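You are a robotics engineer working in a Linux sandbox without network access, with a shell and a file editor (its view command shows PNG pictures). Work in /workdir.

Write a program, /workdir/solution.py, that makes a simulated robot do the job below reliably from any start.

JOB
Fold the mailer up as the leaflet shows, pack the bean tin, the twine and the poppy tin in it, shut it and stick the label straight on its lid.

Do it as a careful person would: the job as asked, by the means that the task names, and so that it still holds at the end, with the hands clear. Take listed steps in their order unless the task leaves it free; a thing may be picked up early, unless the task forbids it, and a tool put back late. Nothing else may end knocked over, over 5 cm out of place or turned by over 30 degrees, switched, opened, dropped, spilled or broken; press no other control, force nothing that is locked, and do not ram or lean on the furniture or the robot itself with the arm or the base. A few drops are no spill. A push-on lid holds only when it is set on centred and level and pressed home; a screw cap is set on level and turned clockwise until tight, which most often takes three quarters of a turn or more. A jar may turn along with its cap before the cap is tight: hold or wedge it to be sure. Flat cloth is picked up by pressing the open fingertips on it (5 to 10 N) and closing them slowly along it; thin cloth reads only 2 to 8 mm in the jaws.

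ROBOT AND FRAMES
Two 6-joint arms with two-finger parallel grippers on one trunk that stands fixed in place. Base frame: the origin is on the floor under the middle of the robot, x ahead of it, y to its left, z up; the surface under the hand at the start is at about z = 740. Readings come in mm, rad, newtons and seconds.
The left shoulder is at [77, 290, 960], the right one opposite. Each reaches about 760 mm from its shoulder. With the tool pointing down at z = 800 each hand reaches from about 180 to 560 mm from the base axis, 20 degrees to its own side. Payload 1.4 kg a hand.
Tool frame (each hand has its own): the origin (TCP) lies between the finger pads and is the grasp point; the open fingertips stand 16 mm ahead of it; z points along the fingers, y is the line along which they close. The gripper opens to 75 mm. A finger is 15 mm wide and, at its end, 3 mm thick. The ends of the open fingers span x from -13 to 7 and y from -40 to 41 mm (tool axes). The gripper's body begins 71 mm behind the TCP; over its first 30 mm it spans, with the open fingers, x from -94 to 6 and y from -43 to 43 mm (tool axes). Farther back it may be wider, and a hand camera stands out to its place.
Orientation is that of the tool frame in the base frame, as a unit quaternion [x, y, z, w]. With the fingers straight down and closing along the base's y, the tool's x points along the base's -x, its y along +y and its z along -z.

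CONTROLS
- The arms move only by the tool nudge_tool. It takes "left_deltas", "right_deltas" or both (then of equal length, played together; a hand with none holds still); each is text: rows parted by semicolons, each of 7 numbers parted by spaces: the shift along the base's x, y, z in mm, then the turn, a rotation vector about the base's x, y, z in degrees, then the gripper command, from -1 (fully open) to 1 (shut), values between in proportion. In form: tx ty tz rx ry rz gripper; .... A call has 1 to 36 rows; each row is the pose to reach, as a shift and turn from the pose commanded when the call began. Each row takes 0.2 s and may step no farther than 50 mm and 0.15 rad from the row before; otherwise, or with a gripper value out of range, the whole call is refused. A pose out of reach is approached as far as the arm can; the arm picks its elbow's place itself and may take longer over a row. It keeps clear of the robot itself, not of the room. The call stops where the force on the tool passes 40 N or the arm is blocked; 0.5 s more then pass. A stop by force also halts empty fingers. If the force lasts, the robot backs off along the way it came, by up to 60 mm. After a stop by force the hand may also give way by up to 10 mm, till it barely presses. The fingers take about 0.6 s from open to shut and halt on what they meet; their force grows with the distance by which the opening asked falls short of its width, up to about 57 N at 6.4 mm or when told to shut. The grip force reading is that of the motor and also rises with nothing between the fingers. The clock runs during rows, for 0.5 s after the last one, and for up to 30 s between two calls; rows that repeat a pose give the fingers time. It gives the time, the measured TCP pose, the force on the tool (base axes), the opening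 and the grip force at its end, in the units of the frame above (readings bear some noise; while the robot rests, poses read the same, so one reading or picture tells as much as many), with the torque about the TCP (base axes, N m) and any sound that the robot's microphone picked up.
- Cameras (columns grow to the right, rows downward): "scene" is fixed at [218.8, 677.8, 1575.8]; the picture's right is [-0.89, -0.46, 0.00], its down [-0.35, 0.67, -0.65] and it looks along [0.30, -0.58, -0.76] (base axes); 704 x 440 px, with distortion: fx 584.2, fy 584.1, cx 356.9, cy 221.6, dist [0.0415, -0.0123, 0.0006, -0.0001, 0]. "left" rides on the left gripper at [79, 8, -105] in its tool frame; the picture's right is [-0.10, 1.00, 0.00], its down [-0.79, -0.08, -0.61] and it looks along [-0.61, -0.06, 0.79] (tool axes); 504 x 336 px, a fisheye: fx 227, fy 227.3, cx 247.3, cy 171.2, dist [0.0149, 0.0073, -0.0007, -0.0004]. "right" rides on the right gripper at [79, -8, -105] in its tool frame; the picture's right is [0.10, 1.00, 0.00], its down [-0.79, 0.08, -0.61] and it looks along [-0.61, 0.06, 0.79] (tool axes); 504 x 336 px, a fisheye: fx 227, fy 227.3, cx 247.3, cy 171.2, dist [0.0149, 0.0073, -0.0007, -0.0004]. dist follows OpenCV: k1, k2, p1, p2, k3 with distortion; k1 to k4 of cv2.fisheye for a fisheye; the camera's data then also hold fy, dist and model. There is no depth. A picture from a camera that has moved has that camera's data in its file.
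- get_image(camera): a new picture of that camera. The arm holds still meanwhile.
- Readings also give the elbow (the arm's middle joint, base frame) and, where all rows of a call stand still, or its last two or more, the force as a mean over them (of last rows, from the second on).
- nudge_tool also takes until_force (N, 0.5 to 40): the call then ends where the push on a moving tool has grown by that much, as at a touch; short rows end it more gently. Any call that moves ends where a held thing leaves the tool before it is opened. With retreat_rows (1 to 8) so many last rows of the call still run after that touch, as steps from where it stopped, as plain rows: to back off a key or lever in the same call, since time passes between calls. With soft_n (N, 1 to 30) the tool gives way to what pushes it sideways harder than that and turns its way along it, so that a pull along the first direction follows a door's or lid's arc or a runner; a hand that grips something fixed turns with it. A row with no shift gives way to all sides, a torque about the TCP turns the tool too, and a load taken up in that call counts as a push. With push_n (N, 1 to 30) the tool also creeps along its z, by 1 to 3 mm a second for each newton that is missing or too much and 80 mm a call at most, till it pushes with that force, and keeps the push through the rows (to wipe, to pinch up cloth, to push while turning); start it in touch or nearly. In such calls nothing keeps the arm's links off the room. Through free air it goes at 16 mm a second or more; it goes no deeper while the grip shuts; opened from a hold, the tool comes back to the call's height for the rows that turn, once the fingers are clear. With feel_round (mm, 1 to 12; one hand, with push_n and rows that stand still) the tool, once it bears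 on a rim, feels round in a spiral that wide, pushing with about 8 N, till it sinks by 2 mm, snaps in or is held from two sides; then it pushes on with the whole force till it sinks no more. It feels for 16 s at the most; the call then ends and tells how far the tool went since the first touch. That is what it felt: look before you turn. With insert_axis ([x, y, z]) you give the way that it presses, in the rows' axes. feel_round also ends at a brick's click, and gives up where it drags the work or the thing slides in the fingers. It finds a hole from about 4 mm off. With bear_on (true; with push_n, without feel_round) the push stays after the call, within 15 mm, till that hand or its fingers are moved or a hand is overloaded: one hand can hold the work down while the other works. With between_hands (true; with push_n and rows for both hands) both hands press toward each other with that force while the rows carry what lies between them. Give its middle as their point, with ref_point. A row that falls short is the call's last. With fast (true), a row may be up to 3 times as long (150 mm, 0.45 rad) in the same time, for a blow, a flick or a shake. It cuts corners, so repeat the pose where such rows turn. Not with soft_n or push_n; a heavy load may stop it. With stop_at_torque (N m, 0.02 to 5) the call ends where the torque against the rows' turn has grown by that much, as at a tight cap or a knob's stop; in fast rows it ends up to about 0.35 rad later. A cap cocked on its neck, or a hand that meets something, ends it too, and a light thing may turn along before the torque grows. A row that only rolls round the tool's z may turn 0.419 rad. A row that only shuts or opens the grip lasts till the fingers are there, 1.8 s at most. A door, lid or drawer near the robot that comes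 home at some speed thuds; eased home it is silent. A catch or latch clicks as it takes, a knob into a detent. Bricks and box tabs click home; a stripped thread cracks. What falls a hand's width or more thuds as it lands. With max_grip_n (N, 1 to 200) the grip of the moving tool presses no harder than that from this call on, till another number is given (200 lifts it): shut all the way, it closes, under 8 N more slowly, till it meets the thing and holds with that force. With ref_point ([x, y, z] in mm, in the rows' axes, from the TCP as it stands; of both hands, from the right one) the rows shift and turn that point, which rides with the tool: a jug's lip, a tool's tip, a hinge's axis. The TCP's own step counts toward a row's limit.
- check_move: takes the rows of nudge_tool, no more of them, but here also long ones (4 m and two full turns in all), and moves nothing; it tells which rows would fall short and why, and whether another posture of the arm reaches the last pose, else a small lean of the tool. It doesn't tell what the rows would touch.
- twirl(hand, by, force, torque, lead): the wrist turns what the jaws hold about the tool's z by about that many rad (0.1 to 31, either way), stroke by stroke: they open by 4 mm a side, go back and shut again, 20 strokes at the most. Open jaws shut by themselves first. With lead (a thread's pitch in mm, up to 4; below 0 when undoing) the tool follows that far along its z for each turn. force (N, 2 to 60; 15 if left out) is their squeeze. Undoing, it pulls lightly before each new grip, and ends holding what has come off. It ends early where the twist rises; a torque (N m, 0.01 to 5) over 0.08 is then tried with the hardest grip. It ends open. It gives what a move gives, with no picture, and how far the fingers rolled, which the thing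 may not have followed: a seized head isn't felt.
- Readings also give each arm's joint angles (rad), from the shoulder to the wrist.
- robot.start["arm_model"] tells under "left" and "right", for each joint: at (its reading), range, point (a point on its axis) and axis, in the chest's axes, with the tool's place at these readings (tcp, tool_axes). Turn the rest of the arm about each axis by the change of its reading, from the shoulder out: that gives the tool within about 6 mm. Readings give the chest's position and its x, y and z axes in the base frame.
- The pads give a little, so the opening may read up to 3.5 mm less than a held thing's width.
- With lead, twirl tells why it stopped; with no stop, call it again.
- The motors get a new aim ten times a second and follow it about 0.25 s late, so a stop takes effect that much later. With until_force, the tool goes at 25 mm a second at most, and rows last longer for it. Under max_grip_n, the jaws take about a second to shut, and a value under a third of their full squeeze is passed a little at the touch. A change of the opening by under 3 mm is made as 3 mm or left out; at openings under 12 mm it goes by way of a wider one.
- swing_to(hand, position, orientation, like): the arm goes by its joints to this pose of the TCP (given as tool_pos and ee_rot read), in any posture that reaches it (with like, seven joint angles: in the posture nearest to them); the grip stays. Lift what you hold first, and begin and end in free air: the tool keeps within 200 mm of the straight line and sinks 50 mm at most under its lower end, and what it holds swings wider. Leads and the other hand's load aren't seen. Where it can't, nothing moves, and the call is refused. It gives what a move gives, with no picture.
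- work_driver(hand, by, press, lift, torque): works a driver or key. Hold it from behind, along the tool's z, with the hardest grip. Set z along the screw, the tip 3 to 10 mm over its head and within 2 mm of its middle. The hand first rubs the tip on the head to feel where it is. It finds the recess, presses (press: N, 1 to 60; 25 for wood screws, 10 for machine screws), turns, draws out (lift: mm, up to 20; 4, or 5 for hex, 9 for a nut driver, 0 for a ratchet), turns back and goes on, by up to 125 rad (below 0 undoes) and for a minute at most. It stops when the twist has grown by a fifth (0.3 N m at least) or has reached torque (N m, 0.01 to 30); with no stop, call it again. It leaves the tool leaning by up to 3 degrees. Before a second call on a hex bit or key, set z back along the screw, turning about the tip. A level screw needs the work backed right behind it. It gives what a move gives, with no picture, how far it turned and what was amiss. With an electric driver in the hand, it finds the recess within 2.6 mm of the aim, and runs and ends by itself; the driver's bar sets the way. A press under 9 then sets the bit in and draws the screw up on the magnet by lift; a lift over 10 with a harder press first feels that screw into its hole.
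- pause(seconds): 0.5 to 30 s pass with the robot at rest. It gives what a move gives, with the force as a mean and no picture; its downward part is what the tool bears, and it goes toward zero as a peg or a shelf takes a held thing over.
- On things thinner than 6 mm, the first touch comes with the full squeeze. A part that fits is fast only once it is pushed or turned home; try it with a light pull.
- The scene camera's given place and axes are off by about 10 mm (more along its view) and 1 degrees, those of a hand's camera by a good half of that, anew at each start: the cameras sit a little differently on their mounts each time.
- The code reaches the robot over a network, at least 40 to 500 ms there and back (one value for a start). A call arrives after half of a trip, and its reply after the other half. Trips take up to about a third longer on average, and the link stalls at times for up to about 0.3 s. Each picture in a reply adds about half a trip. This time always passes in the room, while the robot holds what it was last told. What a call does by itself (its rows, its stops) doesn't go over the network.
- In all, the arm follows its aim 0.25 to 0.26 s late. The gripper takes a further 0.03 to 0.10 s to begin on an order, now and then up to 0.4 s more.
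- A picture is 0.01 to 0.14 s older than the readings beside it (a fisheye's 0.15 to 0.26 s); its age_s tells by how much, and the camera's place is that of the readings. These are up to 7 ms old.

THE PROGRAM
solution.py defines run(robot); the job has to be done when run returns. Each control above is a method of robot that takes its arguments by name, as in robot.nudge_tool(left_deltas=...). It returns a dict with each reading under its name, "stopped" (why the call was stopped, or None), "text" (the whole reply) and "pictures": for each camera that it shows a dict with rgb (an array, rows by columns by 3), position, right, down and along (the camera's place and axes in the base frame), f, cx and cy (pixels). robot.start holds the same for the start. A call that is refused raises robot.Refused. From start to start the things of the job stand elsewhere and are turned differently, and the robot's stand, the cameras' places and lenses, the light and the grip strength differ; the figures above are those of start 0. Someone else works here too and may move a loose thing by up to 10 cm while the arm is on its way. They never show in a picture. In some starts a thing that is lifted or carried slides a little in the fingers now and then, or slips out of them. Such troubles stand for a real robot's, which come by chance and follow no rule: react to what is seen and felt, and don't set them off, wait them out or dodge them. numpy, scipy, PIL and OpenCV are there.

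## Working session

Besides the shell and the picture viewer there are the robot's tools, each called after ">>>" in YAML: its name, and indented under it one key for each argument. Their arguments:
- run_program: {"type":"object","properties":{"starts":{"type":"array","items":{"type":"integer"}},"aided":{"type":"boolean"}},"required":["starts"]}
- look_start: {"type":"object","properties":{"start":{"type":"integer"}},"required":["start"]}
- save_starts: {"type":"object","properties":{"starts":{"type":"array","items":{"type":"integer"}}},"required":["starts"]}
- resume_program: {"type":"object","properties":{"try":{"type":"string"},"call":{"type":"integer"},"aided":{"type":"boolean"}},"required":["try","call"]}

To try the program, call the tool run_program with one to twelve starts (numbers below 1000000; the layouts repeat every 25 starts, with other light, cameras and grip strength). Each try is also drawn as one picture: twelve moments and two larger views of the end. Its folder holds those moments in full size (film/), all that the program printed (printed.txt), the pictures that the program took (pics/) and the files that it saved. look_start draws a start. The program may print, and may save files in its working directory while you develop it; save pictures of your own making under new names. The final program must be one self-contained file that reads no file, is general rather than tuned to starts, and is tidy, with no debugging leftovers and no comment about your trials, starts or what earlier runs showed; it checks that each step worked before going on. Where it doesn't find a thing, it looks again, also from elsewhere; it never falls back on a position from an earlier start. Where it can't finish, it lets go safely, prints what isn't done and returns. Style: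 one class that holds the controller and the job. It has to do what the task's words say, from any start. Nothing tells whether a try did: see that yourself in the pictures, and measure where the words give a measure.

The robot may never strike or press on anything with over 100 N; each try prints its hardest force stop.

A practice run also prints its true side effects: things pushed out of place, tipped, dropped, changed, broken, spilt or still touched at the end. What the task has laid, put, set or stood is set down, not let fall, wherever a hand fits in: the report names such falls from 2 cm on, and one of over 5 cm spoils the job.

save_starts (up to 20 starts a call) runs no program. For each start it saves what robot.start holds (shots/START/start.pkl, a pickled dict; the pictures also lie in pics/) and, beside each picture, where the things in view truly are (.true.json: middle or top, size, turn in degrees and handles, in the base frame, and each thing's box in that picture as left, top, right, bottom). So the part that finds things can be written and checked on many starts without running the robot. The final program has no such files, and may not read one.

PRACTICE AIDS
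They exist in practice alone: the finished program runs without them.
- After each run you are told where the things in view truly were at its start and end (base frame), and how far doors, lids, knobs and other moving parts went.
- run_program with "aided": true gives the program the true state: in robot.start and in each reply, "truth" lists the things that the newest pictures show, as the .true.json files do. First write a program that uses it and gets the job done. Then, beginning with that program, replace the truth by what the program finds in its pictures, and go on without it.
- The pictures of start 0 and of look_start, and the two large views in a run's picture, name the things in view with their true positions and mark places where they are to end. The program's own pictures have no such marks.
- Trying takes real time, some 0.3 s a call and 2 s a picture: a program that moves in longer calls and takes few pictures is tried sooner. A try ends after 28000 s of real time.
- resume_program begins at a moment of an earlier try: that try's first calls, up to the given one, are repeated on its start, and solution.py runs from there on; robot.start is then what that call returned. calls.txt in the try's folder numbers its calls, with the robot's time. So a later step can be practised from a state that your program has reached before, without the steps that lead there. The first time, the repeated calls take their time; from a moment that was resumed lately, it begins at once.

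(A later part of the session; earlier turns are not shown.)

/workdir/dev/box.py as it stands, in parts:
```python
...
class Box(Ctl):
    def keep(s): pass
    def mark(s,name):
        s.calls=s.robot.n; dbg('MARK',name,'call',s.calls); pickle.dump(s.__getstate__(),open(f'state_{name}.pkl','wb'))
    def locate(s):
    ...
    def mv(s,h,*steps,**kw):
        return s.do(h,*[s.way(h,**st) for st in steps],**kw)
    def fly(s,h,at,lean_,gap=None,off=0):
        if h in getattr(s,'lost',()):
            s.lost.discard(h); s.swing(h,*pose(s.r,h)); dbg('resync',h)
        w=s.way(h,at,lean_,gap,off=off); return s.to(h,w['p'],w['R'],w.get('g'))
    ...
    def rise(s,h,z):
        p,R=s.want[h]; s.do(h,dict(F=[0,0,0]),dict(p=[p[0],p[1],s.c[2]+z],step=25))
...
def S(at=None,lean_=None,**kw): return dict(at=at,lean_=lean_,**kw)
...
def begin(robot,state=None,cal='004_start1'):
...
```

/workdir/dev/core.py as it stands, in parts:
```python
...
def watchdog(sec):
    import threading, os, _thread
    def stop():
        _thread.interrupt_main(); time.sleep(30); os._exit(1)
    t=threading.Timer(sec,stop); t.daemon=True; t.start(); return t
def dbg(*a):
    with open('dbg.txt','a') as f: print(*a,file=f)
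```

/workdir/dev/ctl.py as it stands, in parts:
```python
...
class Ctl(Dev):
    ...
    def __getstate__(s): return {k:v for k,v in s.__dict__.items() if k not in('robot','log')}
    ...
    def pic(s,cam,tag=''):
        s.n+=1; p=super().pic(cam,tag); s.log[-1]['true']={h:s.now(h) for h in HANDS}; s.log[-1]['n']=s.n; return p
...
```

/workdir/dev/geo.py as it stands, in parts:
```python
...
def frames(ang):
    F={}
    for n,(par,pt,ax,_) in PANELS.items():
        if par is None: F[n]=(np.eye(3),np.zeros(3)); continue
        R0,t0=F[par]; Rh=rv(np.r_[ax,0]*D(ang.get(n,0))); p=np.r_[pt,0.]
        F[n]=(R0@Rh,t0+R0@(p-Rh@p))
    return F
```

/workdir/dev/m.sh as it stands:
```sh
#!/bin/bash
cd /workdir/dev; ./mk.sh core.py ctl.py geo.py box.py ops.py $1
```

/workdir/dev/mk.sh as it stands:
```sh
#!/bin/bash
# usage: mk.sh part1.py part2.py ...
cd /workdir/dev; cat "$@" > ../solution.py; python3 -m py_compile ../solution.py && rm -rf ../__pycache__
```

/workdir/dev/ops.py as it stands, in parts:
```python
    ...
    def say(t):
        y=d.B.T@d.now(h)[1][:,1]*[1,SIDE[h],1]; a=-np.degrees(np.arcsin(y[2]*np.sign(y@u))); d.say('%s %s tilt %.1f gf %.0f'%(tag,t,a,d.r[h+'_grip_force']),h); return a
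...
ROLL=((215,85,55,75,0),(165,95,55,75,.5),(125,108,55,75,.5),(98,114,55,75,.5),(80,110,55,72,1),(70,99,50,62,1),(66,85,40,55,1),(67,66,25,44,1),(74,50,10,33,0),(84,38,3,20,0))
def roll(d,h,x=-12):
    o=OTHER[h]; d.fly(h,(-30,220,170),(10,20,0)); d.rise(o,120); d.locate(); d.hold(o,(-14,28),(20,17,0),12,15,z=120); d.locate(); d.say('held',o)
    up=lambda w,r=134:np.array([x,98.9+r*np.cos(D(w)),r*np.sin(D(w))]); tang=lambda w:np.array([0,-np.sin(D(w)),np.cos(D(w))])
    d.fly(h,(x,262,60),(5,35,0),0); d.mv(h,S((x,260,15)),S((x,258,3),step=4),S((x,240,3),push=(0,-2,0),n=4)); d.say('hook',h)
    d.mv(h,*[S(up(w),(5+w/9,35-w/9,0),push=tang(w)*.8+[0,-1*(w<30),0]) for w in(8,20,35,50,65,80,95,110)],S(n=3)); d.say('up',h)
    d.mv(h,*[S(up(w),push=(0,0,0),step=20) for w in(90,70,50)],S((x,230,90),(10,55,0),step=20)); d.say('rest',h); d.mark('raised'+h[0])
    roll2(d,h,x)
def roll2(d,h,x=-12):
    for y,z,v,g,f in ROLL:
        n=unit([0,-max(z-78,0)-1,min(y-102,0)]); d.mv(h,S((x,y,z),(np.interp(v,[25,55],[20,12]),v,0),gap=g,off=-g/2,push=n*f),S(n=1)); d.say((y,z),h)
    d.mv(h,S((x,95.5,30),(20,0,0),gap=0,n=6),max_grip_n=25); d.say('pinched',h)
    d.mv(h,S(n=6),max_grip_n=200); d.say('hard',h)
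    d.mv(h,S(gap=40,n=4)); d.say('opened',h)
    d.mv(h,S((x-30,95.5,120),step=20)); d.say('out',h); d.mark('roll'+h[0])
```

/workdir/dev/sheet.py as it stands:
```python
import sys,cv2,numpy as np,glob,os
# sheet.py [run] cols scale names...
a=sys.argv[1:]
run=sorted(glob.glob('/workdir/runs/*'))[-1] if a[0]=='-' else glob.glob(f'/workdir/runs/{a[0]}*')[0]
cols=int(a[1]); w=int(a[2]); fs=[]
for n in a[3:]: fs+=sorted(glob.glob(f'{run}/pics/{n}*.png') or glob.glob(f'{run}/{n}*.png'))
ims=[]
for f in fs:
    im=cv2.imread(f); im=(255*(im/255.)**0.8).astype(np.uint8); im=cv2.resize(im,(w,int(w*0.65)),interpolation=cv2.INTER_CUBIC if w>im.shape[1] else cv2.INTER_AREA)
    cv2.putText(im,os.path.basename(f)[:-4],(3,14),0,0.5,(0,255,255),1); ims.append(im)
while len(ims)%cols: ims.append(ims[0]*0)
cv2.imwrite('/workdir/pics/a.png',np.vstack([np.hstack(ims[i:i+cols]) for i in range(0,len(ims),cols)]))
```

>>> resume_program:
  try: "033_start1"
  call: 61
  aided: true

```text
start 1: the program ran to its end; ended at 379 s after 87 calls; force stops 0; side effects: seed box right roll is still touched; picture: runs/038_start1/film.png
truly, at the start (base frame, mm): mailer middle [372.0, -52.0, 741.0], turned -90.0 degrees; bean tin middle [578.0, -306.0, 748.0], turned -135.0 degrees; mailer inside top [376.0, -52.0, 743.0], turned -90.0 degrees; twine middle [727.0, -370.0, 749.0], turned 165.0 degrees; poppy tin middle [491.0, -406.0, 748.0], turned 135.0 degrees; label middle [456.0, 309.0, 815.0], turned -59.0 degrees; mailer left front ear middle [276.0, 71.0, 741.0], turned to -0.0 degrees (shut 90.0, open 0.0); mailer front wall middle [275.0, -52.0, 741.0], turned to 0.0 degrees (shut 90.0, open 0.0); mailer left outer wall middle [373.0, 83.0, 741.0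], turned to 0.0 degrees (shut 90.0, open 0.0); mailer left wall top middle [373.0, 123.0, 741.0], turned to 0.0 degrees (shut 90.0, open 0.0); mailer left inner wall middle [373.0, 162.0, 741.0], turned to 0.0 degrees (shut 90.0, open 0.0); mailer left back ear middle [469.0, 70.0, 741.0], turned to 0.0 degrees (shut 90.0, open 0.0); mailer right front ear middle [275.0, -175.0, 741.0], turned to -0.0 degrees (shut 90.0, open 0.0); mailer back wall middle [470.0, -53.0, 741.0], turned to -0.0 degrees (shut 90.0, open 0.0); mailer right outer wall middle [372.0, -187.0, 741.0], turned to 0.0 degrees (shut 90.0, open 0.0); mailer right wall top middle [372.0, -227.0, 741.0], turned to 0.0 degrees (shut 90.0, open 0.0)
truly, at the end (base frame, mm): mailer middle [392.0, -41.0, 742.0], turned -88.0 degrees; bean tin middle [578.0, -306.0, 748.0], turned -135.0 degrees; mailer inside top [396.0, -41.0, 743.0], turned -88.0 degrees; twine middle [727.0, -370.0, 749.0], turned 165.0 degrees; poppy tin middle [491.0, -406.0, 748.0], turned 135.0 degrees; label middle [456.0, 309.0, 815.0], turned -59.0 degrees; mailer right wall top middle [398.0, -215.0, 741.0], turned to -0.3 degrees (shut 90.0, open 0.0); mailer right outer wall middle [396.0, -176.0, 741.0], turned to -0.0 degrees (shut 90.0, open 0.0); mailer right front ear middle [362.0, -138.0, 776.0], turned to 87.9 degrees (shut 90.0, open 0.0); mailer right inner wall middle [399.0, -252.0, 755.0], turned to 23.0 degrees (shut 90.0, open 0.0); mailer right back ear middle [429.0, -138.0, 777.0], turned to 83.1 degrees (shut 90.0, open 0.0); mailer right lid wing middle [457.0, -153.0, 875.0], turned to -1.3 degrees (shut 90.0, open 0.0); mailer front wall middle [331.0, -43.0, 778.0], turned to 91.1 degrees (shut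 90.0, open 0.0); mailer left lid wing middle [449.0, 76.0, 875.0], turned to 0.0 degrees (shut 90.0, open 0.0); mailer back wall middle [454.0, -39.0, 778.0], turned to 89.5 degrees (shut 90.0, open 0.0); mailer lid middle [453.0, -39.0, 874.0], turned to 1.4 degrees (shut 90.0, open 0.0)
truly, parts that move: mailer left front ear turns from 90 (shut) to 0 (open) degrees: -0 at the start, -44.9 to 160.9 on the way, 90.9 at the end; mailer front wall turns from 90 (shut) to 0 (open) degrees: 0 at the start, 0 to 153.1 on the way, 91.1 at the end; mailer left outer wall turns from 90 (shut) to 0 (open) degrees: 0 at the start, -0.5 to 0.4 on the way, 0.1 at the end; mailer left wall top turns from 90 (shut) to 0 (open) degrees: 0 at the start, -4.6 to 0 on the way, -0.2 at the end; mailer left inner wall turns from 90 (shut) to 0 (open) degrees: 0 at the start, 0 to 12.3 on the way, 12.3 at the end; mailer left back ear turns from 90 (shut) to 0 (open) degrees: 0 at the start, -22.2 to 149.3 on the way, 82.8 at the end; mailer right front ear turns from 90 (shut) to 0 (open) degrees: -0 at the start, -44.9 to 158.2 on the way, 87.9 at the end; mailer back wall turns from 90 (shut) to 0 (open) degrees: -0 at the start, -0 to 89.5 on the way, 89.5 at the end
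```

```bash
cd /workdir; tail -n +9 $(ls -d runs/* | tail -1)/dbg.txt | cut -c1-170
```

```text
72 202s 135 r at [-11. -32.  39.] err [-3. -0. -3.] F [-1. -0.  7.] op 32 front=124 (391, -43, 742, 2, 0)
73 204s 150 r at [ -4. -32.  32.] err [-5. -0.  0.] F [-12.  -5.   9.] op 32 front=138 Lfe=-3 Rfe=-3 
74 206s 162 r at [ -2. -33.  29.] err [-8. -1.  8.] F [-11.  -4.  17.] op 32 front=142 Lfe=-9 Rfe=-9 (391, -43, 741, 2, 0)
75 207s 172 r at [ -1. -33.  26.] err [-9. -1. 15.] F [-10.  -5.  23.] op 32 front=145 Lfe=-16 Rfe=-16 
76 210s top r at [  0. -33.  24.] err [-8. -1. 12.] F [-7. -3. 22.] op 32 front=149 Lfe=-28 Rfe=-28 
77 212s top r at [  1. -33.  23.] err [-8. -1. 11.] F [-6. -2. 22.] op 32 Lfe=-34 Rfe=-34 
78 215s top r at [  2. -33.  22.] err [-7. -1. 10.] F [-6. -2. 22.] op 32 front=153 Lfe=-45 Rfe=-45 (392, -43, 741, 2, 0)
79 219s out r at [-76. -40. 118.] err [ 4. -5.  8.] F [ 0. -2. -4.] op 31 front=81 Lfe=-21 Rfe=-21 (392, -43, 742, 2, 0)
MARK front call 80
84 231s held l at [-22. 153.   4.] err [-14.   7.   1.] F [-3.  1. 29.] op 49 Linner=12 Ltop=0 Rinner=23 
86 238s front ear r at [-93. 122.   9.] err [ 1. -1. -2.] F [-3. -3.  3.] op 0  
87 239s -20.9 r at [-75. 126.  13.] err [ 8. -1.  1.] F [-5. -2.  2.] op 0 front=83 Rfe=-10 
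88 241s 0 r at [-61. 129.  16.] err [ 9. -3.  1.] F [-7. -1.  2.] op 0 front=85 Rfe=5 
89 242s 30 r at [-51. 134.  17.] err [ 2.  2. -0.] F [0. 1. 4.] op 0 front=87 Rbe=-22 Rfe=18 
90 244s 60 r at [-32. 125.  25.] err [6. 2. 2.] F [-5. -0.  3.] op 0 front=89 Rfe=48 
91 246s 90 r at [-29. 103.  28.] err [-1. -2.  0.] F [-5. -3.  2.] op 0 Rfe=80 
92 248s 120 r at [-33.  81.  30.] err [-3. -4. -1.] F [-5. -3.  3.] op 0 front=83 Rfe=119 
93 249s 145 r at [-43.  65.  34.] err [-5. -4.  4.] F [ 1. -3. -5.] op 0 front=77 Rfe=145 
94 251s 160 r at [-50.  59.  31.] err [-4. -4.  2.] F [ 2. -1. -5.] op 0 Rfe=158 
95 253s top r at [-50.  60.  31.] err [-4. -4.  2.] F [ 2. -1. -5.] op 0  
97 258s out r at [-27. 197. 177.] err [ 3. -3.  7.] F [-1. -1. -5.] op 0  
99 266s back ear r at [101. 116.  11.] err [-3. -2. -3.] F [13. -3. -4.] op 0  
100 267s -22.2 r at [ 78. 128.   9.] err [-8.  3. -6.] F [12. -1. -5.] op 0 Rbe=-2 
101 269s 0 r at [ 66. 136.  12.] err [-7.  4. -4.] F [10. -2. -5.] op 0 Rbe=12 
102 270s 30 r at [ 47. 132.  15.] err [-4.  1. -2.] F [ 9. -2. -5.] op 0 Rbe=36 Rfe=88 
103 272s 60 r at [ 27. 115.  22.] err [-7. -4.  1.] F [ 7. -3. -5.] op 0 Rbe=71 
104 274s 90 r at [17. 95. 25.] err [-9. -6.  0.] F [ 5. -3. -5.] op 0 back=80 Rbe=96 
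105 276s 120 r at [25. 78. 26.] err [-3. -2. -1.] F [ 2. -2.  3.] op 0 Rbe=114 
106 277s 145 r at [39. 68. 31.] err [1. 0. 4.] F [ 4. -2. -6.] op 0 back=76 Rbe=133 
107 279s 160 r at [48. 62. 32.] err [ 3. -0.  5.] F [ 5. -2. -4.] op 0 Rbe=149 
108 281s top r at [50. 62. 33.] err [ 4. -0.  6.] F [ 5. -2. -4.] op 0  
110 287s out r at [-22. 198. 177.] err [ 8. -2.  7.] F [-1. -2. -3.] op 0  
MARK earsr call 110
114 297s held r at [-23. 149.   6.] err [-15.   3.   3.] F [-1. -1. 30.] op 49 Rbe=83 (391, -41, 742, 2, 0)
116 304s front ear l at [-95. 122.   8.] err [-1. -1. -0.] F [-1.  6.  2.] op 0  
117 305s -20.9 l at [-74. 125.  19.] err [ 9. -2.  8.] F [-2. -1. -6.] op 0 front=84 Lfe=-12 
118 307s 0 l at [-63. 126.  23.] err [ 8. -6.  9.] F [-2.  0. -6.] op 0 front=86 Lfe=2 
119 309s 30 l at [-52. 130.  24.] err [ 3. -1.  6.] F [ 2. -4. -5.] op 0 front=88 Lfe=19 
120 310s 60 l at [-37. 121.  25.] err [ 3. -2. -0.] F [-8.  2.  3.] op 0 front=92 Lfe=46 (392, -41, 742, 2, 0)
121 312s 90 l at [-30. 104.  30.] err [ 1. -1. -1.] F [-7.  2.  2.] op 0 Lfe=79 
122 314s 120 l at [-36.  87.  31.] err [-4.  2. -3.] F [-4.  8.  3.] op 0 Lfe=120 (392, -41, 743, 2, 1)
123 315s 145 l at [-45.  68.  31.] err [-5. -2. -1.] F [-4.  6.  3.] op 0 front=79 Lfe=148 (392, -41, 742, 2, 0)
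124 317s 160 l at [-53.  61.  29.] err [-5. -2. -1.] F [-4.  6.  2.] op 0 front=76 Lfe=161 
125 319s top l at [-53.  62.  29.] err [-5. -2. -1.] F [-4.  6.  2.] op 0  
127 325s out l at [-21. 193. 175.] err [ 9. -7.  5.] F [-5.  4. -2.] op 0 Lfe=91 
129 331s back ear l at [101. 120.   2.] err [-6.  2. -3.] F [-6.  2.  4.] op 0 Lbe=-19 
130 333s -22.0 l at [ 81. 127.   4.] err [-8.  1. -6.] F [ 7. -1. -5.] op 0 back=80 Lbe=-4 
131 335s 0 l at [ 69. 130.   9.] err [-7. -2. -3.] F [ 8. -1. -6.] op 0 Lbe=8 
132 336s 30 l at [ 49. 129.  20.] err [-5. -2.  1.] F [10.  2. -4.] op 0 Lbe=37 
133 338s 60 l at [ 33. 116.  27.] err [-6. -3.  1.] F [ 8.  1. -4.] op 0 Lbe=67 
134 340s 90 l at [ 27. 100.  33.] err [-4. -2.  2.] F [ 6.  1. -5.] op 0 Lbe=91 
135 342s 120 l at [34. 83. 32.] err [-1.  3. -2.] F [1. 3. 3.] op 0 Lbe=114 
136 343s 145 l at [43. 70. 30.] err [-0.  2. -2.] F [1. 3. 5.] op 0 back=69 Lbe=134 
137 345s 160 l at [52. 65. 28.] err [ 1.  2. -1.] F [1. 2. 4.] op 0 back=65 Lbe=149 
138 347s top l at [54. 65. 29.] err [ 3.  3. -1.] F [2. 2. 5.] op 0  
140 352s out l at [-21. 193. 179.] err [ 9. -7.  9.] F [-1.  2. -4.] op 0  
MARK earsl call 140
143 362s front pushed l at [-66.  28.  56.] err [ 0. -2.  1.] F [-9.  6.  1.] op 0 front=92 Lbe=83 
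144 364s front l at [-90.  27. 124.] err [ 5. -3.  4.] F [-1. -1. -4.] op 0  
146 374s back pushed l at [ 35.  61. 217.] err [-2. -1.  3.] F [ 8. -1. -0.] op 0 back=93 lid=11 Rlidwing=-4 tuckflap=2 
147 377s back l at [186. 150. 211.] err [5. 0. 3.] F [-11.  -1.  -1.] op 0 back=90 Rlidwing=-1 
MARK square call 148
```

```bash
cd /workdir/dev
python - <<'E'
s=open('ops.py').read()
a=s.index("ROLL=(("); b=s.index("def roll(d,h")
s=s[:a]+s[b:]
a=s.index("def roll2(d,h")
s=s[:a]+'''def roll2(d,h,x=-12,r0=28):
    def at(w,t,i,r,v,g,f,fr=0.5,off=3):
        R,p=frames(dict(outerL=w,topL=t,innerL=i))['innerL']; return S(R@[x,178.5+r,-off]+p,(np.interp(v,[25,55],[20,12]),v,0),gap=g,off=-g/2,push=f*(R[:,2]+fr*R[:,1]))
    d.mv(h,at(43,1,25,r0,55,10,0,off=25)); d.say('ready',h)
    for a in((65,5,28,r0,55,30,0.5,0),(88,8,30,r0,55,60,1,0),(90,20,36,r0,55,70,2.5),(90,36,44,r0+1,55,70,3),(90,54,50,r0+3,50,65,3),(90,70,56,r0+6,42,55,3),(90,80,65,r0+9,28,45,2.5),(90,88,74,r0+13,12,33,2),(90,88,82,r0+17,3,22,1)):
        d.mv(h,at(*a),S(n=1)); d.say(a[:4],h)
    d.mv(h,S((x,95.5,28),(20,0,0),gap=0,push=(0,0,-3),n=6),max_grip_n=25); d.say('pinched',h)
    d.mv(h,S(n=6),max_grip_n=200); d.say('hard',h)
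    d.mv(h,S(gap=40,push=(0,0,0),n=4)); d.say('opened',h)
    d.mv(h,S((x-30,95.5,120),step=20)); d.say('out',h); d.mark('roll'+h[0])
'''
open('ops.py','w').write(s)
E
cat > e11.py <<'E'
def run(robot):
    watchdog(1200)
    d=begin(robot,'038/square'); roll(d,'right')
E
./m.sh e11.py
```

```text
(no output)
```

>>> resume_program:
  try: "038_start1"
  call: 148
  aided: true

```text
start 1: the program ran to its end; ended at 433 s after 22 calls; force stops 0; side effects: seed box is still touched; picture: runs/039_start1/film.png
truly, at the start (base frame, mm): mailer middle [372.0, -52.0, 741.0], turned -90.0 degrees; bean tin middle [578.0, -306.0, 748.0], turned -135.0 degrees; mailer inside top [376.0, -52.0, 743.0], turned -90.0 degrees; twine middle [727.0, -370.0, 749.0], turned 165.0 degrees; poppy tin middle [491.0, -406.0, 748.0], turned 135.0 degrees; label middle [456.0, 309.0, 815.0], turned -59.0 degrees; mailer left front ear middle [276.0, 71.0, 741.0], turned to -0.0 degrees (shut 90.0, open 0.0); mailer front wall middle [275.0, -52.0, 741.0], turned to 0.0 degrees (shut 90.0, open 0.0); mailer left outer wall middle [373.0, 83.0, 741.0], turned to 0.0 degrees (shut 90.0, open 0.0); mailer left wall top middle [373.0, 123.0, 741.0], turned to 0.0 degrees (shut 90.0, open 0.0); mailer left inner wall middle [373.0, 162.0, 741.0], turned to 0.0 degrees (shut 90.0, open 0.0); mailer left back ear middle [469.0, 70.0, 741.0], turned to 0.0 degrees (shut 90.0, open 0.0); mailer right front ear middle [275.0, -175.0, 741.0], turned to -0.0 degrees (shut 90.0, open 0.0); mailer back wall middle [470.0, -53.0, 741.0], turned to -0.0 degrees (shut 90.0, open 0.0); mailer right outer wall middle [372.0, -187.0, 741.0], turned to 0.0 degrees (shut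 90.0, open 0.0); mailer right wall top middle [372.0, -227.0, 741.0], turned to 0.0 degrees (shut 90.0, open 0.0)
truly, at the end (base frame, mm): mailer middle [395.0, -46.0, 741.0], turned -89.0 degrees; bean tin middle [578.0, -306.0, 748.0], turned -135.0 degrees; mailer inside top [399.0, -46.0, 743.0], turned -89.0 degrees; twine middle [727.0, -370.0, 749.0], turned 165.0 degrees; poppy tin middle [491.0, -406.0, 748.0], turned 135.0 degrees; label middle [456.0, 309.0, 815.0], turned -59.0 degrees; mailer front wall middle [333.0, -47.0, 778.0], turned to 89.2 degrees (shut 90.0, open 0.0); mailer left front ear middle [359.0, 48.0, 777.0], turned to 90.8 degrees (shut 90.0, open 0.0); mailer right inner wall middle [397.0, -157.0, 819.0], turned to 75.7 degrees (shut 90.0, open 0.0); mailer left back ear middle [431.0, 53.0, 779.0], turned to 82.8 degrees (shut 90.0, open 0.0); mailer left outer wall middle [393.0, 89.0, 742.0], turned to 0.0 degrees (shut 90.0, open 0.0); mailer back wall middle [460.0, -45.0, 778.0], turned to 84.0 degrees (shut 90.0, open 0.0); mailer right front ear middle [362.0, -142.0, 777.0], turned to 88.0 degrees (shut 90.0, open 0.0); mailer right wall top middle [397.0, -190.0, 802.0], turned to 29.8 degrees (shut 90.0, open 0.0); mailer right lid wing middle [471.0, -159.0, 874.0], turned to -1.5 degrees (shut 90.0, open 0.0); mailer right outer wall middle [397.0, -167.0, 770.0], turned to 51.4 degrees (shut 90.0, open 0.0)
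truly, parts that move: mailer left front ear turns from 90 (shut) to 0 (open) degrees: -0 at the start, -44.9 to 160.9 on the way, 90.8 at the end; mailer front wall turns from 90 (shut) to 0 (open) degrees: 0 at the start, 0 to 153.1 on the way, 89.2 at the end; mailer left outer wall turns from 90 (shut) to 0 (open) degrees: 0 at the start, -0.5 to 0.4 on the way, 0 at the end; mailer left wall top turns from 90 (shut) to 0 (open) degrees: 0 at the start, -4.6 to 0 on the way, -0.2 at the end; mailer left inner wall turns from 90 (shut) to 0 (open) degrees: 0 at the start, 0 to 12.4 on the way, 12.4 at the end; mailer left back ear turns from 90 (shut) to 0 (open) degrees: 0 at the start, -22.2 to 149.3 on the way, 82.8 at the end; mailer right front ear turns from 90 (shut) to 0 (open) degrees: -0 at the start, -44.9 to 158.2 on the way, 88 at the end; mailer back wall turns from 90 (shut) to 0 (open) degrees: -0 at the start, -0 to 89.5 on the way, 84 at the end
```

```bash
cd /workdir; cat $(ls -d runs/* | tail -1)/dbg.txt | cut -c1-190
```

```text
152 390s held l at [-26.  36.   3.] err [-9.  4. -0.] F [-0. -1. 23.] op 15 back=86 front=89 lid=1 (394, -45, 741, 1, 0)
154 395s hook r at [-16. 235.   8.] err [-4. -5.  5.] F [ 4. -6. -3.] op 0 Rinner=25 (395, -45, 741, 1, 0)
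155 403s up r at [-13.  48. 125.] err [-1. -5. -1.] F [-4. -2.  1.] op 0 back=84 Rinner=44 Rtop=9 (395, -46, 741, 1, 0)
156 407s rest r at [ -9. 235.  84.] err [ 3.  5. -6.] F [-6.  4.  1.] op 0 Rinner=25 Router=42 Rtop=1 
MARK raisedr call 156
157 409s ready r at [-16. 190.  67.] err [-5. -3. -0.] F [ 4. -5. -4.] op 10  
158 411s (65, 5, 28, 28) r at [-13. 138.  90.] err [-2. -2.  1.] F [ 6. -4. -3.] op 30 Rbe=86 Router=68 
159 413s (88, 8, 30, 28) r at [-14. 101.  80.] err [-5. -3. -0.] F [-1. -2.  4.] op 60 Rbe=89 Rfe=90 Rinner=32 Router=89 Rtop=5 
160 414s (90, 20, 36, 28) r at [-14.  90.  69.] err [-5. -5. -0.] F [-1. -2.  6.] op 70 Rinner=47 Rtop=11 
161 416s (90, 36, 44, 29) r at [-14.  85.  55.] err [-5. -2. -3.] F [ 2. -5.  6.] op 70 Rinner=67 Rtop=17 
162 418s (90, 54, 50, 31) r at [-13.  82.  46.] err [-4. -1. -1.] F [ 6. -2. -1.] op 65 Rinner=88 
163 419s (90, 70, 56, 34) r at [-14.  85.  37.] err [-5.  1. -2.] F [ 6. -0. -1.] op 55 Rinner=113 
164 422s (90, 80, 65, 37) r at [-15.  89.  34.] err [-5.  0. -1.] F [ 6.  2. -3.] op 46 Rinner=128 Rtop=13 
165 423s (90, 88, 74, 41) r at [-13.  88.  31.] err [-1. -5. -0.] F [-6. -2.  4.] op 33 Rinner=136 Rtop=15 
166 425s (90, 88, 82, 45) r at [-13.  90.  29.] err [-1. -2.  0.] F [-6. -4.  3.] op 23 Rinner=129 Rtop=33 
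167 427s pinched r at [-13.  96.  27.] err [-1.  1. -1.] F [-6. -4.  6.] op 9 Rinner=124 Rtop=56 
168 429s hard r at [-13.  96.  27.] err [-1.  1. -1.] F [-5. -4.  4.] op 8 Rinner=121 Rtop=58 
169 431s opened r at [-15.  94.  23.] err [-3. -1. -5.] F [-6. -3.  1.] op 40 Rinner=116 Rtop=45 
170 433s out r at [-36.  92. 127.] err [ 6. -4.  7.] F [ 0. -2. -3.] op 40 Rfe=88 Rinner=76 Router=51 Rtop=30 
MARK rollr call 170
```

```bash
cd /workdir/dev; python - <<'E'
s=open('box.py').read()
s=s.replace("    def keep(s): pass\n","    def keep(s):\n        s.calls=s.robot.n; pickle.dump(s.__getstate__(),open(f'state_{s.calls}.pkl','wb'))\n")
open('box.py','w').write(s)
s=open('ops.py').read()
a=s.index("def roll2(d,h")
s=s[:a]+'''def roll2(d,h,x=-12,r0=15):
    def at(w,t,i,r,v,g,f,fr=0.5,off=2):
        R,p=frames(dict(outerL=w,topL=t,innerL=i))['innerL']; return S(R@[x,178.5+r,-off]+p,(np.interp(v,[25,55],[20,12]),v,0),gap=g,off=-g/2,push=f*(R[:,2]+fr*R[:,1]))
    d.mv(h,at(43,1,25,r0,55,10,0,off=25)); d.say('ready',h)
    for a in((65,5,28,r0,55,30,0.5,0),(88,8,30,r0,55,60,1,0),(90,20,32,r0,55,70,4),(90,40,34,r0,55,70,5),(90,60,36,r0+2,55,70,5),(90,78,40,r0+8,48,65,4),(90,84,55,r0+16,32,48,3),(90,88,70,r0+24,14,33,2),(90,88,82,r0+30,3,22,1)):
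        d.mv(h,at(*a),S(n=1)); d.say(a[:4],h)
    d.mv(h,S((x,95.5,32),(20,0,0),gap=0,push=(0,0,-3),n=6),max_grip_n=14); d.say('pinched',h)
    for f in(8,14,20): d.mv(h,S((x,95.5,28),push=(0,0,-f),n=4)); d.say('down',h)
    d.mv(h,S(n=6),max_grip_n=200); d.say('hard',h)
    d.mv(h,S(push=(0,0,0),n=3),S(gap=40,n=4)); d.say('opened',h)
    d.mv(h,S((x-30,95.5,120),step=20)); d.say('out',h); d.mark('roll'+h[0])
'''
open('ops.py','w').write(s)
E
cat > e11.py <<'E'
def run(robot):
    watchdog(1200)
    d=begin(robot,'039/raisedr'); roll2(d,'right')
E
./m.sh e11.py
```

```text
(no output)
```

>>> resume_program:
  try: "039_start1"
  call: 156
  aided: true

```text
start 1: the program ran to its end; ended at 439 s after 17 calls; force stops 0; side effects: seed box is still touched; picture: runs/040_start1/film.png
truly, at the start (base frame, mm): mailer middle [372.0, -52.0, 741.0], turned -90.0 degrees; bean tin middle [578.0, -306.0, 748.0], turned -135.0 degrees; mailer inside top [376.0, -52.0, 743.0], turned -90.0 degrees; twine middle [727.0, -370.0, 749.0], turned 165.0 degrees; poppy tin middle [491.0, -406.0, 748.0], turned 135.0 degrees; label middle [456.0, 309.0, 815.0], turned -59.0 degrees; mailer left front ear middle [276.0, 71.0, 741.0], turned to -0.0 degrees (shut 90.0, open 0.0); mailer front wall middle [275.0, -52.0, 741.0], turned to 0.0 degrees (shut 90.0, open 0.0); mailer left outer wall middle [373.0, 83.0, 741.0], turned to 0.0 degrees (shut 90.0, open 0.0); mailer left wall top middle [373.0, 123.0, 741.0], turned to 0.0 degrees (shut 90.0, open 0.0); mailer left inner wall middle [373.0, 162.0, 741.0], turned to 0.0 degrees (shut 90.0, open 0.0); mailer left back ear middle [469.0, 70.0, 741.0], turned to 0.0 degrees (shut 90.0, open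 0.0); mailer right front ear middle [275.0, -175.0, 741.0], turned to -0.0 degrees (shut 90.0, open 0.0); mailer back wall middle [470.0, -53.0, 741.0], turned to -0.0 degrees (shut 90.0, open 0.0); mailer right outer wall middle [372.0, -187.0, 741.0], turned to 0.0 degrees (shut 90.0, open 0.0); mailer right wall top middle [372.0, -227.0, 741.0], turned to 0.0 degrees (shut 90.0, open 0.0)
truly, at the end (base frame, mm): mailer middle [395.0, -46.0, 741.0], turned -89.0 degrees; bean tin middle [578.0, -306.0, 748.0], turned -135.0 degrees; mailer inside top [399.0, -46.0, 743.0], turned -89.0 degrees; twine middle [727.0, -370.0, 749.0], turned 165.0 degrees; poppy tin middle [491.0, -406.0, 748.0], turned 135.0 degrees; label middle [456.0, 309.0, 815.0], turned -59.0 degrees; mailer front wall middle [333.0, -47.0, 778.0], turned to 89.1 degrees (shut 90.0, open 0.0); mailer left front ear middle [359.0, 48.0, 777.0], turned to 90.8 degrees (shut 90.0, open 0.0); mailer right wall top middle [396.0, -141.0, 815.0], turned to 75.0 degrees (shut 90.0, open 0.0); mailer left back ear middle [431.0, 53.0, 779.0], turned to 82.8 degrees (shut 90.0, open 0.0); mailer left outer wall middle [393.0, 89.0, 742.0], turned to 0.0 degrees (shut 90.0, open 0.0); mailer right front ear middle [362.0, -141.0, 777.0], turned to 89.6 degrees (shut 90.0, open 0.0); mailer back wall middle [460.0, -45.0, 778.0], turned to 84.0 degrees (shut 90.0, open 0.0); mailer right inner wall middle [396.0, -137.0, 780.0], turned to 104.3 degrees (shut 90.0, open 0.0); mailer right outer wall middle [396.0, -144.0, 778.0], turned to 89.8 degrees (shut 90.0, open 0.0); mailer right lid wing middle [471.0, -159.0, 874.0], turned to -1.5 degrees (shut 90.0, open 0.0)
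truly, parts that move: mailer left front ear turns from 90 (shut) to 0 (open) degrees: -0 at the start, -0 to 90.9 on the way, 90.8 at the end; mailer front wall turns from 90 (shut) to 0 (open) degrees: 0 at the start, 0 to 91.1 on the way, 89.1 at the end; mailer left outer wall turns from 90 (shut) to 0 (open) degrees: 0 at the start, 0 to 0 on the way, 0 at the end; mailer left wall top turns from 90 (shut) to 0 (open) degrees: 0 at the start, -0.2 to 0 on the way, -0.2 at the end; mailer left inner wall turns from 90 (shut) to 0 (open) degrees: 0 at the start, 0 to 12.4 on the way, 12.4 at the end; mailer left back ear turns from 90 (shut) to 0 (open) degrees: 0 at the start, 0 to 82.8 on the way, 82.8 at the end; mailer right front ear turns from 90 (shut) to 0 (open) degrees: -0 at the start, -0 to 90 on the way, 89.6 at the end; mailer back wall turns from 90 (shut) to 0 (open) degrees: -0 at the start, -0 to 89.5 on the way, 84 at the end
```

```bash
cd /workdir; cat $(ls -d runs/* | tail -1)/dbg.txt | cut -c1-190
```

```text
157 409s ready r at [-20. 185.  54.] err [-8. -4. -1.] F [ 0. -2.  3.] op 10  
158 411s (65, 5, 28, 15) r at [-13. 139.  77.] err [-3. -2.  1.] F [ 6. -4. -5.] op 30 Rbe=86 Router=68 
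159 413s (88, 8, 30, 15) r at [-13. 109.  69.] err [-3. -2.  1.] F [-0. -2.  4.] op 60 Rbe=90 Rfe=90 Rinner=28 Router=90 Rtop=3 
160 414s (90, 20, 32, 15) r at [-13. 102.  62.] err [-4. -4.  1.] F [ 0. -4.  6.] op 70 Rinner=45 Rtop=12 
161 416s (90, 40, 34, 15) r at [-13.  97.  54.] err [-4. -4. -2.] F [ 2. -4.  8.] op 70 Rinner=53 Rtop=28 
162 417s (90, 60, 36, 17) r at [-13.  94.  42.] err [-4. -2. -6.] F [ 1. -2.  7.] op 70 Rtop=56 
163 419s (90, 78, 40, 23) r at [-16.  93.  40.] err [-7.  0. -2.] F [ 5. -1. -1.] op 66 Rinner=49 Rtop=71 
164 421s (90, 84, 55, 31) r at [-16.  91.  38.] err [-7.  0. -1.] F [ 6.  0. -1.] op 48 Rinner=55 Router=88 Rtop=83 
165 422s (90, 88, 70, 39) r at [-15.  87.  35.] err [-4. -5.  1.] F [-2. -2.  1.] op 33 Rinner=63 Rtop=86 
166 424s (90, 88, 82, 45) r at [-14.  91.  29.] err [-2. -3.  0.] F [-4. -3.  4.] op 22 Rinner=77 Rtop=88 
167 426s pinched r at [-14.  92.  29.] err [-2. -4. -3.] F [-6. -5.  4.] op 20 Rinner=80 Rtop=86 
168 428s down r at [-14.  91.  29.] err [-2. -5.  1.] F [ 3. -1. 15.] op 20  
169 430s down r at [-14.  91.  27.] err [-2. -5. -1.] F [-1. -2. 20.] op 20 Rinner=82 
170 432s down r at [-17.  92.  24.] err [-5. -4. -4.] F [-0. -2. 24.] op 20  
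171 434s hard r at [-16.  96.  20.] err [-4.  0. -8.] F [-1. -1. 22.] op 8 Rinner=105 Router=90 Rtop=75 
172 436s opened r at [-14.  96.  21.] err [-2.  1. -7.] F [-1. -2.  1.] op 40  
173 438s out r at [-37.  92. 126.] err [ 5. -4.  6.] F [-0. -1. -3.] op 40  
MARK rollr call 173
```

```bash
cd /workdir; tail -8 runs/040_start1/calls.txt | cut -c1-300
cat > dev/e11.py <<'E'
def run(robot):
    watchdog(1200)
    d=begin(robot,'040/167'); h='right'; x=-12
    for f in(20,28,36,200):
        d.mv(h,S(n=6),max_grip_n=f); d.say('hard %d gf %.0f'%(f,d.r['right_grip_force']),h); dbg([l for l in d.r['text'].split('\n') if not l.startswith(('left_','right_','chest'))], [k for k in d.r if k[:4] not in('left','righ')])
    d.mv(h,S(push=(0,0,0),n=3),S(gap=40,n=4)); d.say('opened',h)
    d.mv(h,S((x-30,95.5,120),step=20)); d.say('out',h); d.mark('rollr')
    d.rise('left',150); d.fly('left',(0,300,200),(0,0,0)); d.fly(h,(-60,40,130),(15,-10,0),75); d.pic(h); d.fly(h,(-60,120,130),(15,20,0),75); d.pic(h); d.pic('scene')
E
dev/m.sh e11.py
```

```text
166 424.1 s nudge_tool
167 426.2 s nudge_tool
168 428.0 s nudge_tool
169 429.8 s nudge_tool
170 431.6 s nudge_tool
171 433.8 s nudge_tool
172 436.3 s nudge_tool
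173 438.3 s nudge_tool
```

>>> resume_program:
  try: "040_start1"
  call: 167
  aided: true

```text
start 1: the program ran to its end; ended at 451 s after 13 calls; force stops 0; side effects: none; picture: runs/041_start1/film.png
truly, at the start (base frame, mm): mailer middle [372.0, -52.0, 741.0], turned -90.0 degrees; bean tin middle [578.0, -306.0, 748.0], turned -135.0 degrees; mailer inside top [376.0, -52.0, 743.0], turned -90.0 degrees; twine middle [727.0, -370.0, 749.0], turned 165.0 degrees; poppy tin middle [491.0, -406.0, 748.0], turned 135.0 degrees; label middle [456.0, 309.0, 815.0], turned -59.0 degrees; mailer left front ear middle [276.0, 71.0, 741.0], turned to -0.0 degrees (shut 90.0, open 0.0); mailer front wall middle [275.0, -52.0, 741.0], turned to 0.0 degrees (shut 90.0, open 0.0); mailer left outer wall middle [373.0, 83.0, 741.0], turned to 0.0 degrees (shut 90.0, open 0.0); mailer left wall top middle [373.0, 123.0, 741.0], turned to 0.0 degrees (shut 90.0, open 0.0); mailer left inner wall middle [373.0, 162.0, 741.0], turned to 0.0 degrees (shut 90.0, open 0.0); mailer left back ear middle [469.0, 70.0, 741.0], turned to 0.0 degrees (shut 90.0, open 0.0); mailer right front ear middle [275.0, -175.0, 741.0], turned to -0.0 degrees (shut 90.0, open 0.0); mailer back wall middle [470.0, -53.0, 741.0], turned to -0.0 degrees (shut 90.0, open 0.0); mailer right outer wall middle [372.0, -187.0, 741.0], turned to 0.0 degrees (shut 90.0, open 0.0); mailer right wall top middle [372.0, -227.0, 741.0], turned to 0.0 degrees (shut 90.0, open 0.0)
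truly, at the end (base frame, mm): mailer middle [395.0, -46.0, 741.0], turned -89.0 degrees; bean tin middle [578.0, -306.0, 748.0], turned -135.0 degrees; mailer inside top [399.0, -46.0, 743.0], turned -89.0 degrees; poppy tin middle [491.0, -406.0, 748.0], turned 135.0 degrees; label middle [456.0, 309.0, 815.0], turned -59.0 degrees; mailer right wall top middle [396.0, -141.0, 816.0], turned to 69.2 degrees (shut 90.0, open 0.0); mailer right front ear middle [362.0, -141.0, 777.0], turned to 89.6 degrees (shut 90.0, open 0.0); mailer right inner wall middle [396.0, -137.0, 781.0], turned to 109.6 degrees (shut 90.0, open 0.0); mailer right outer wall middle [396.0, -144.0, 778.0], turned to 89.9 degrees (shut 90.0, open 0.0); mailer right lid wing middle [471.0, -159.0, 874.0], turned to -1.5 degrees (shut 90.0, open 0.0); mailer right back ear middle [434.0, -140.0, 779.0], turned to 89.6 degrees (shut 90.0, open 0.0); mailer front wall middle [333.0, -47.0, 778.0], turned to 89.2 degrees (shut 90.0, open 0.0); mailer lid middle [469.0, -44.0, 874.0], turned to 1.2 degrees (shut 90.0, open 0.0); mailer tuck flap middle [476.0, -44.0, 966.0], turned to 1.4 degrees (shut 90.0, open 0.0); mailer back wall middle [460.0, -45.0, 778.0], turned to 84.0 degrees (shut 90.0, open 0.0); mailer left lid wing middle [467.0, 70.0, 874.0], turned to 0.0 degrees (shut 90.0, open 0.0)
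truly, parts that move: mailer left front ear turns from 90 (shut) to 0 (open) degrees: -0 at the start, -0 to 90.8 on the way, 90.8 at the end; mailer front wall turns from 90 (shut) to 0 (open) degrees: 0 at the start, 0 to 89.3 on the way, 89.2 at the end; mailer left outer wall turns from 90 (shut) to 0 (open) degrees: 0 at the start, 0 to 0 on the way, 0 at the end; mailer left wall top turns from 90 (shut) to 0 (open) degrees: 0 at the start, -0.2 to 0 on the way, -0.2 at the end; mailer left inner wall turns from 90 (shut) to 0 (open) degrees: 0 at the start, 0 to 0 on the way, 0 at the end; mailer left back ear turns from 90 (shut) to 0 (open) degrees: 0 at the start, 0 to 82.8 on the way, 82.8 at the end; mailer right front ear turns from 90 (shut) to 0 (open) degrees: -0 at the start, -0 to 90 on the way, 89.6 at the end; mailer back wall turns from 90 (shut) to 0 (open) degrees: -0 at the start, -0 to 84.3 on the way, 84 at the end
```

```bash
cd /workdir; cat $(ls -d runs/* | tail -1)/dbg.txt | cut -c1-290; python dev/sheet.py - 3 560 '*'
```

```text
168 428s hard 20 gf 18 r at [-14.  92.  29.] err [-2. -4. -3.] F [-4. -5.  4.] op 19 Rinner=84 Router=90 Rtop=84 
['time: 428.4', "right joints allow a turn about the tool's z of: [1.571, -2.618]"] ['stopped', 'text', 'time', 'chest position', 'chest axes', 'truth', 'pictures']
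169 431s hard 28 gf 24 r at [-14.  92.  29.] err [-2. -4. -3.] F [-5. -4.  3.] op 18 Rinner=88 Rtop=80 
['time: 430.6', "right joints allow a turn about the tool's z of: [1.571, -2.618]"] ['stopped', 'text', 'time', 'chest position', 'chest axes', 'truth', 'pictures']
170 433s hard 36 gf 24 r at [-14.  93.  29.] err [-2. -2. -3.] F [-2. -4.  5.] op 15 Rinner=100 Rtop=72 
['time: 433.2', "right joints allow a turn about the tool's z of: [1.571, -2.618]"] ['stopped', 'text', 'time', 'chest position', 'chest axes', 'truth', 'pictures']
171 435s hard 200 gf 52 r at [-14.  96.  29.] err [-2.  1. -3.] F [-4. -4.  4.] op 8 Rinner=111 Rtop=69 
['time: 435.4', "right joints allow a turn about the tool's z of: [1.571, -2.618]"] ['stopped', 'text', 'time', 'chest position', 'chest axes', 'truth', 'pictures']
172 438s opened r at [-14.  95.  30.] err [-2. -0. -2.] F [-4. -4.  2.] op 40  
173 440s out r at [-38.  94. 126.] err [ 4. -2.  6.] F [ 1. -1. -4.] op 40  
MARK rollr call 173
```

View /workdir/pics/a.png

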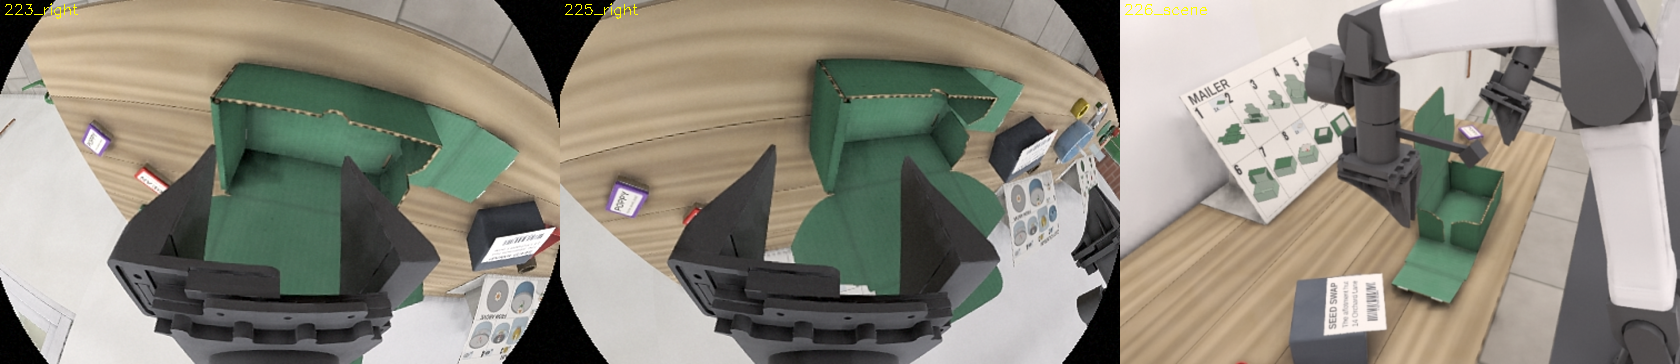

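```bash
cd /workdir; cat > dev/e11.py <<'E'
def run(robot):
    watchdog(1200)
    d=begin(robot,'041/rollr'); h='right'
    d.fly(h,(-10,96,110),(12,5,-85),40); d.mv(h,S((-10,96,84),step=5),S((-10,96,74),step=3),S(n=2)); d.say('touch',h)
    for f in(5,10,15,22):
        d.mv(h,S(push=(0,0,-f),n=3),S(n=3)); d.say('press %d'%f,h)
    d.mv(h,S(push=(0,0,0),n=3),S((-10,96,120))); d.say('out',h); d.mark('rollr')
    roll(d,'left')
E
dev/m.sh e11.py
```

```text
(no output)
```

>>> resume_program:
  try: "041_start1"
  call: 173
  aided: true

```text
start 1: the program ran to its end; ended at 520 s after 32 calls; force stops 0; side effects: seed box is still touched; seed box right roll is still touched; picture: runs/042_start1/film.png
truly, at the start (base frame, mm): mailer middle [372.0, -52.0, 741.0], turned -90.0 degrees; bean tin middle [578.0, -306.0, 748.0], turned -135.0 degrees; mailer inside top [376.0, -52.0, 743.0], turned -90.0 degrees; twine middle [727.0, -370.0, 749.0], turned 165.0 degrees; poppy tin middle [491.0, -406.0, 748.0], turned 135.0 degrees; label middle [456.0, 309.0, 815.0], turned -59.0 degrees; mailer left front ear middle [276.0, 71.0, 741.0], turned to -0.0 degrees (shut 90.0, open 0.0); mailer front wall middle [275.0, -52.0, 741.0], turned to 0.0 degrees (shut 90.0, open 0.0); mailer left outer wall middle [373.0, 83.0, 741.0], turned to 0.0 degrees (shut 90.0, open 0.0); mailer left wall top middle [373.0, 123.0, 741.0], turned to 0.0 degrees (shut 90.0, open 0.0); mailer left inner wall middle [373.0, 162.0, 741.0], turned to 0.0 degrees (shut 90.0, open 0.0); mailer left back ear middle [469.0, 70.0, 741.0], turned to 0.0 degrees (shut 90.0, open 0.0); mailer right front ear middle [275.0, -175.0, 741.0], turned to -0.0 degrees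 (shut 90.0, open 0.0); mailer back wall middle [470.0, -53.0, 741.0], turned to -0.0 degrees (shut 90.0, open 0.0); mailer right outer wall middle [372.0, -187.0, 741.0], turned to 0.0 degrees (shut 90.0, open 0.0); mailer right wall top middle [372.0, -227.0, 741.0], turned to 0.0 degrees (shut 90.0, open 0.0)
truly, at the end (base frame, mm): mailer middle [394.0, -30.0, 742.0], turned -94.0 degrees; bean tin middle [578.0, -306.0, 748.0], turned -135.0 degrees; mailer inside top [398.0, -30.0, 743.0], turned -94.0 degrees; twine middle [727.0, -370.0, 749.0], turned 165.0 degrees; poppy tin middle [491.0, -406.0, 748.0], turned 135.0 degrees; label middle [456.0, 309.0, 815.0], turned -59.0 degrees; mailer front wall middle [333.0, -26.0, 778.0], turned to 90.9 degrees (shut 90.0, open 0.0); mailer right front ear middle [354.0, -122.0, 776.0], turned to 89.6 degrees (shut 90.0, open 0.0); mailer right inner wall middle [388.0, -120.0, 781.0], turned to 108.5 degrees (shut 90.0, open 0.0); mailer right outer wall middle [387.0, -128.0, 778.0], turned to 90.0 degrees (shut 90.0, open 0.0); mailer right wall top middle [387.0, -124.0, 816.0], turned to 69.6 degrees (shut 90.0, open 0.0); mailer back wall middle [459.0, -34.0, 778.0], turned to 83.8 degrees (shut 90.0, open 0.0); mailer left front ear middle [366.0, 67.0, 776.0], turned to 90.3 degrees (shut 90.0, open 0.0); mailer left lid wing middle [476.0, 80.0, 874.0], turned to 0.0 degrees (shut 90.0, open 0.0); mailer left back ear middle [438.0, 66.0, 779.0], turned to 82.7 degrees (shut 90.0, open 0.0); mailer left outer wall middle [402.0, 105.0, 742.0], turned to 0.0 degrees (shut 90.0, open 0.0)
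truly, parts that move: mailer left front ear turns from 90 (shut) to 0 (open) degrees: -0 at the start, -0 to 90.8 on the way, 90.3 at the end; mailer front wall turns from 90 (shut) to 0 (open) degrees: 0 at the start, 0 to 90.9 on the way, 90.9 at the end; mailer left outer wall turns from 90 (shut) to 0 (open) degrees: 0 at the start, 0 to 0 on the way, 0 at the end; mailer left wall top turns from 90 (shut) to 0 (open) degrees: 0 at the start, -0.2 to 0 on the way, 0 at the end; mailer left inner wall turns from 90 (shut) to 0 (open) degrees: 0 at the start, 0 to 12.5 on the way, 12.5 at the end; mailer left back ear turns from 90 (shut) to 0 (open) degrees: 0 at the start, 0 to 82.8 on the way, 82.7 at the end; mailer right front ear turns from 90 (shut) to 0 (open) degrees: -0 at the start, -0 to 90 on the way, 89.6 at the end; mailer back wall turns from 90 (shut) to 0 (open) degrees: -0 at the start, -0 to 84 on the way, 83.8 at the end
```

```bash
cd /workdir; cat $(ls -d runs/* | tail -1)/dbg.txt | cut -c1-200
```

```text
175 447s touch r at [-14.  93.  80.] err [-4. -3.  6.] F [ 1.  2. 11.] op 40  
176 449s press 5 r at [-15.  93.  79.] err [-5. -3.  5.] F [-1.  0. 16.] op 40 Rinner=109 
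177 452s press 10 r at [-16.  93.  78.] err [-6. -3.  4.] F [-2. -0. 21.] op 40  
178 454s press 15 r at [-17.  93.  77.] err [-7. -3.  3.] F [-1. -1. 25.] op 40  
179 456s press 22 r at [-20.  96.  73.] err [-10.  -0.  -1.] F [ 1.  3. 29.] op 40  
180 458s out r at [ -8.  96. 123.] err [ 2. -0.  3.] F [-0.  0. -4.] op 40  
MARK rollr call 180
184 470s held r at [-25.  33.   6.] err [-11.   5.   3.] F [-3. -3. 27.] op 16 Lfe=83 (393, -30, 741, -4, 0)
186 475s hook l at [-13. 233.  39.] err [-1. -7. 36.] F [ 1. 10. 13.] op 0  (393, -30, 742, -4, 0)
187 483s up l at [-11.  49. 125.] err [ 1. -4. -0.] F [-5.  6. -1.] op 0  
188 487s rest l at [ -8. 236.  83.] err [ 4.  6. -7.] F [-6. -4.  1.] op 0  
MARK raisedl call 188
189 489s ready l at [-16. 188.  51.] err [-5. -1. -5.] F [-0.  2.  3.] op 10  
190 491s (65, 5, 28, 15) l at [-11. 138.  76.] err [-1. -2.  1.] F [ 6.  2. -3.] op 30  
191 493s (88, 8, 30, 15) l at [-13. 111.  66.] err [-4. -0. -3.] F [0. 2. 5.] op 60  
192 495s (90, 20, 32, 15) l at [-18. 101.  56.] err [-9. -5. -6.] F [1. 2. 4.] op 70  
193 496s (90, 40, 34, 15) l at [-22. 100.  43.] err [-13.  -1. -13.] F [1. 3. 3.] op 70  
194 497s (90, 60, 36, 17) l at [-21. 101.  32.] err [-12.   5. -16.] F [2. 3. 6.] op 70  (393, -30, 741, -4, 0)
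195 499s (90, 78, 40, 23) l at [-19. 102.  28.] err [-10.   9. -13.] F [ 6. -1. -5.] op 65 Lfe=78 
196 501s (90, 84, 55, 31) l at [-19. 103.  28.] err [ -9.  12. -11.] F [-0.  1. -6.] op 48 front=91 Lfe=72 
197 503s (90, 88, 70, 39) l at [-18. 104.  25.] err [-7. 12. -9.] F [-5.  5.  2.] op 33  (393, -30, 742, -4, 0)
198 505s (90, 88, 82, 45) l at [-16.  98.  25.] err [-4.  4. -4.] F [-5.  5.  2.] op 22 Lfe=82 (394, -30, 742, -4, 0)
199 508s pinched l at [-19.  94.  24.] err [-7. -2. -8.] F [-5.  6.  1.] op 2 Lfe=90 (394, -30, 741, -4, 0)
200 510s down l at [-19.  94.  22.] err [-7. -2. -6.] F [ 2. -1. 11.] op 3  
201 512s down l at [-20.  94.  21.] err [-8. -2. -7.] F [ 1. -1. 16.] op 3  
202 513s down l at [-22.  95.  18.] err [-10.  -1. -10.] F [ 1.  0. 19.] op 3  
203 516s hard l at [-23.  96.  18.] err [-11.   0. -10.] F [ 2. -1. 20.] op 2  
204 518s opened l at [-16.  96.  23.] err [-4.  1. -5.] F [-0.  0.  3.] op 40  
205 520s out l at [-37.  90. 126.] err [ 5. -5.  6.] F [ 0.  2. -4.] op 40  (394, -30, 742, -4, 0)
MARK rolll call 205
```

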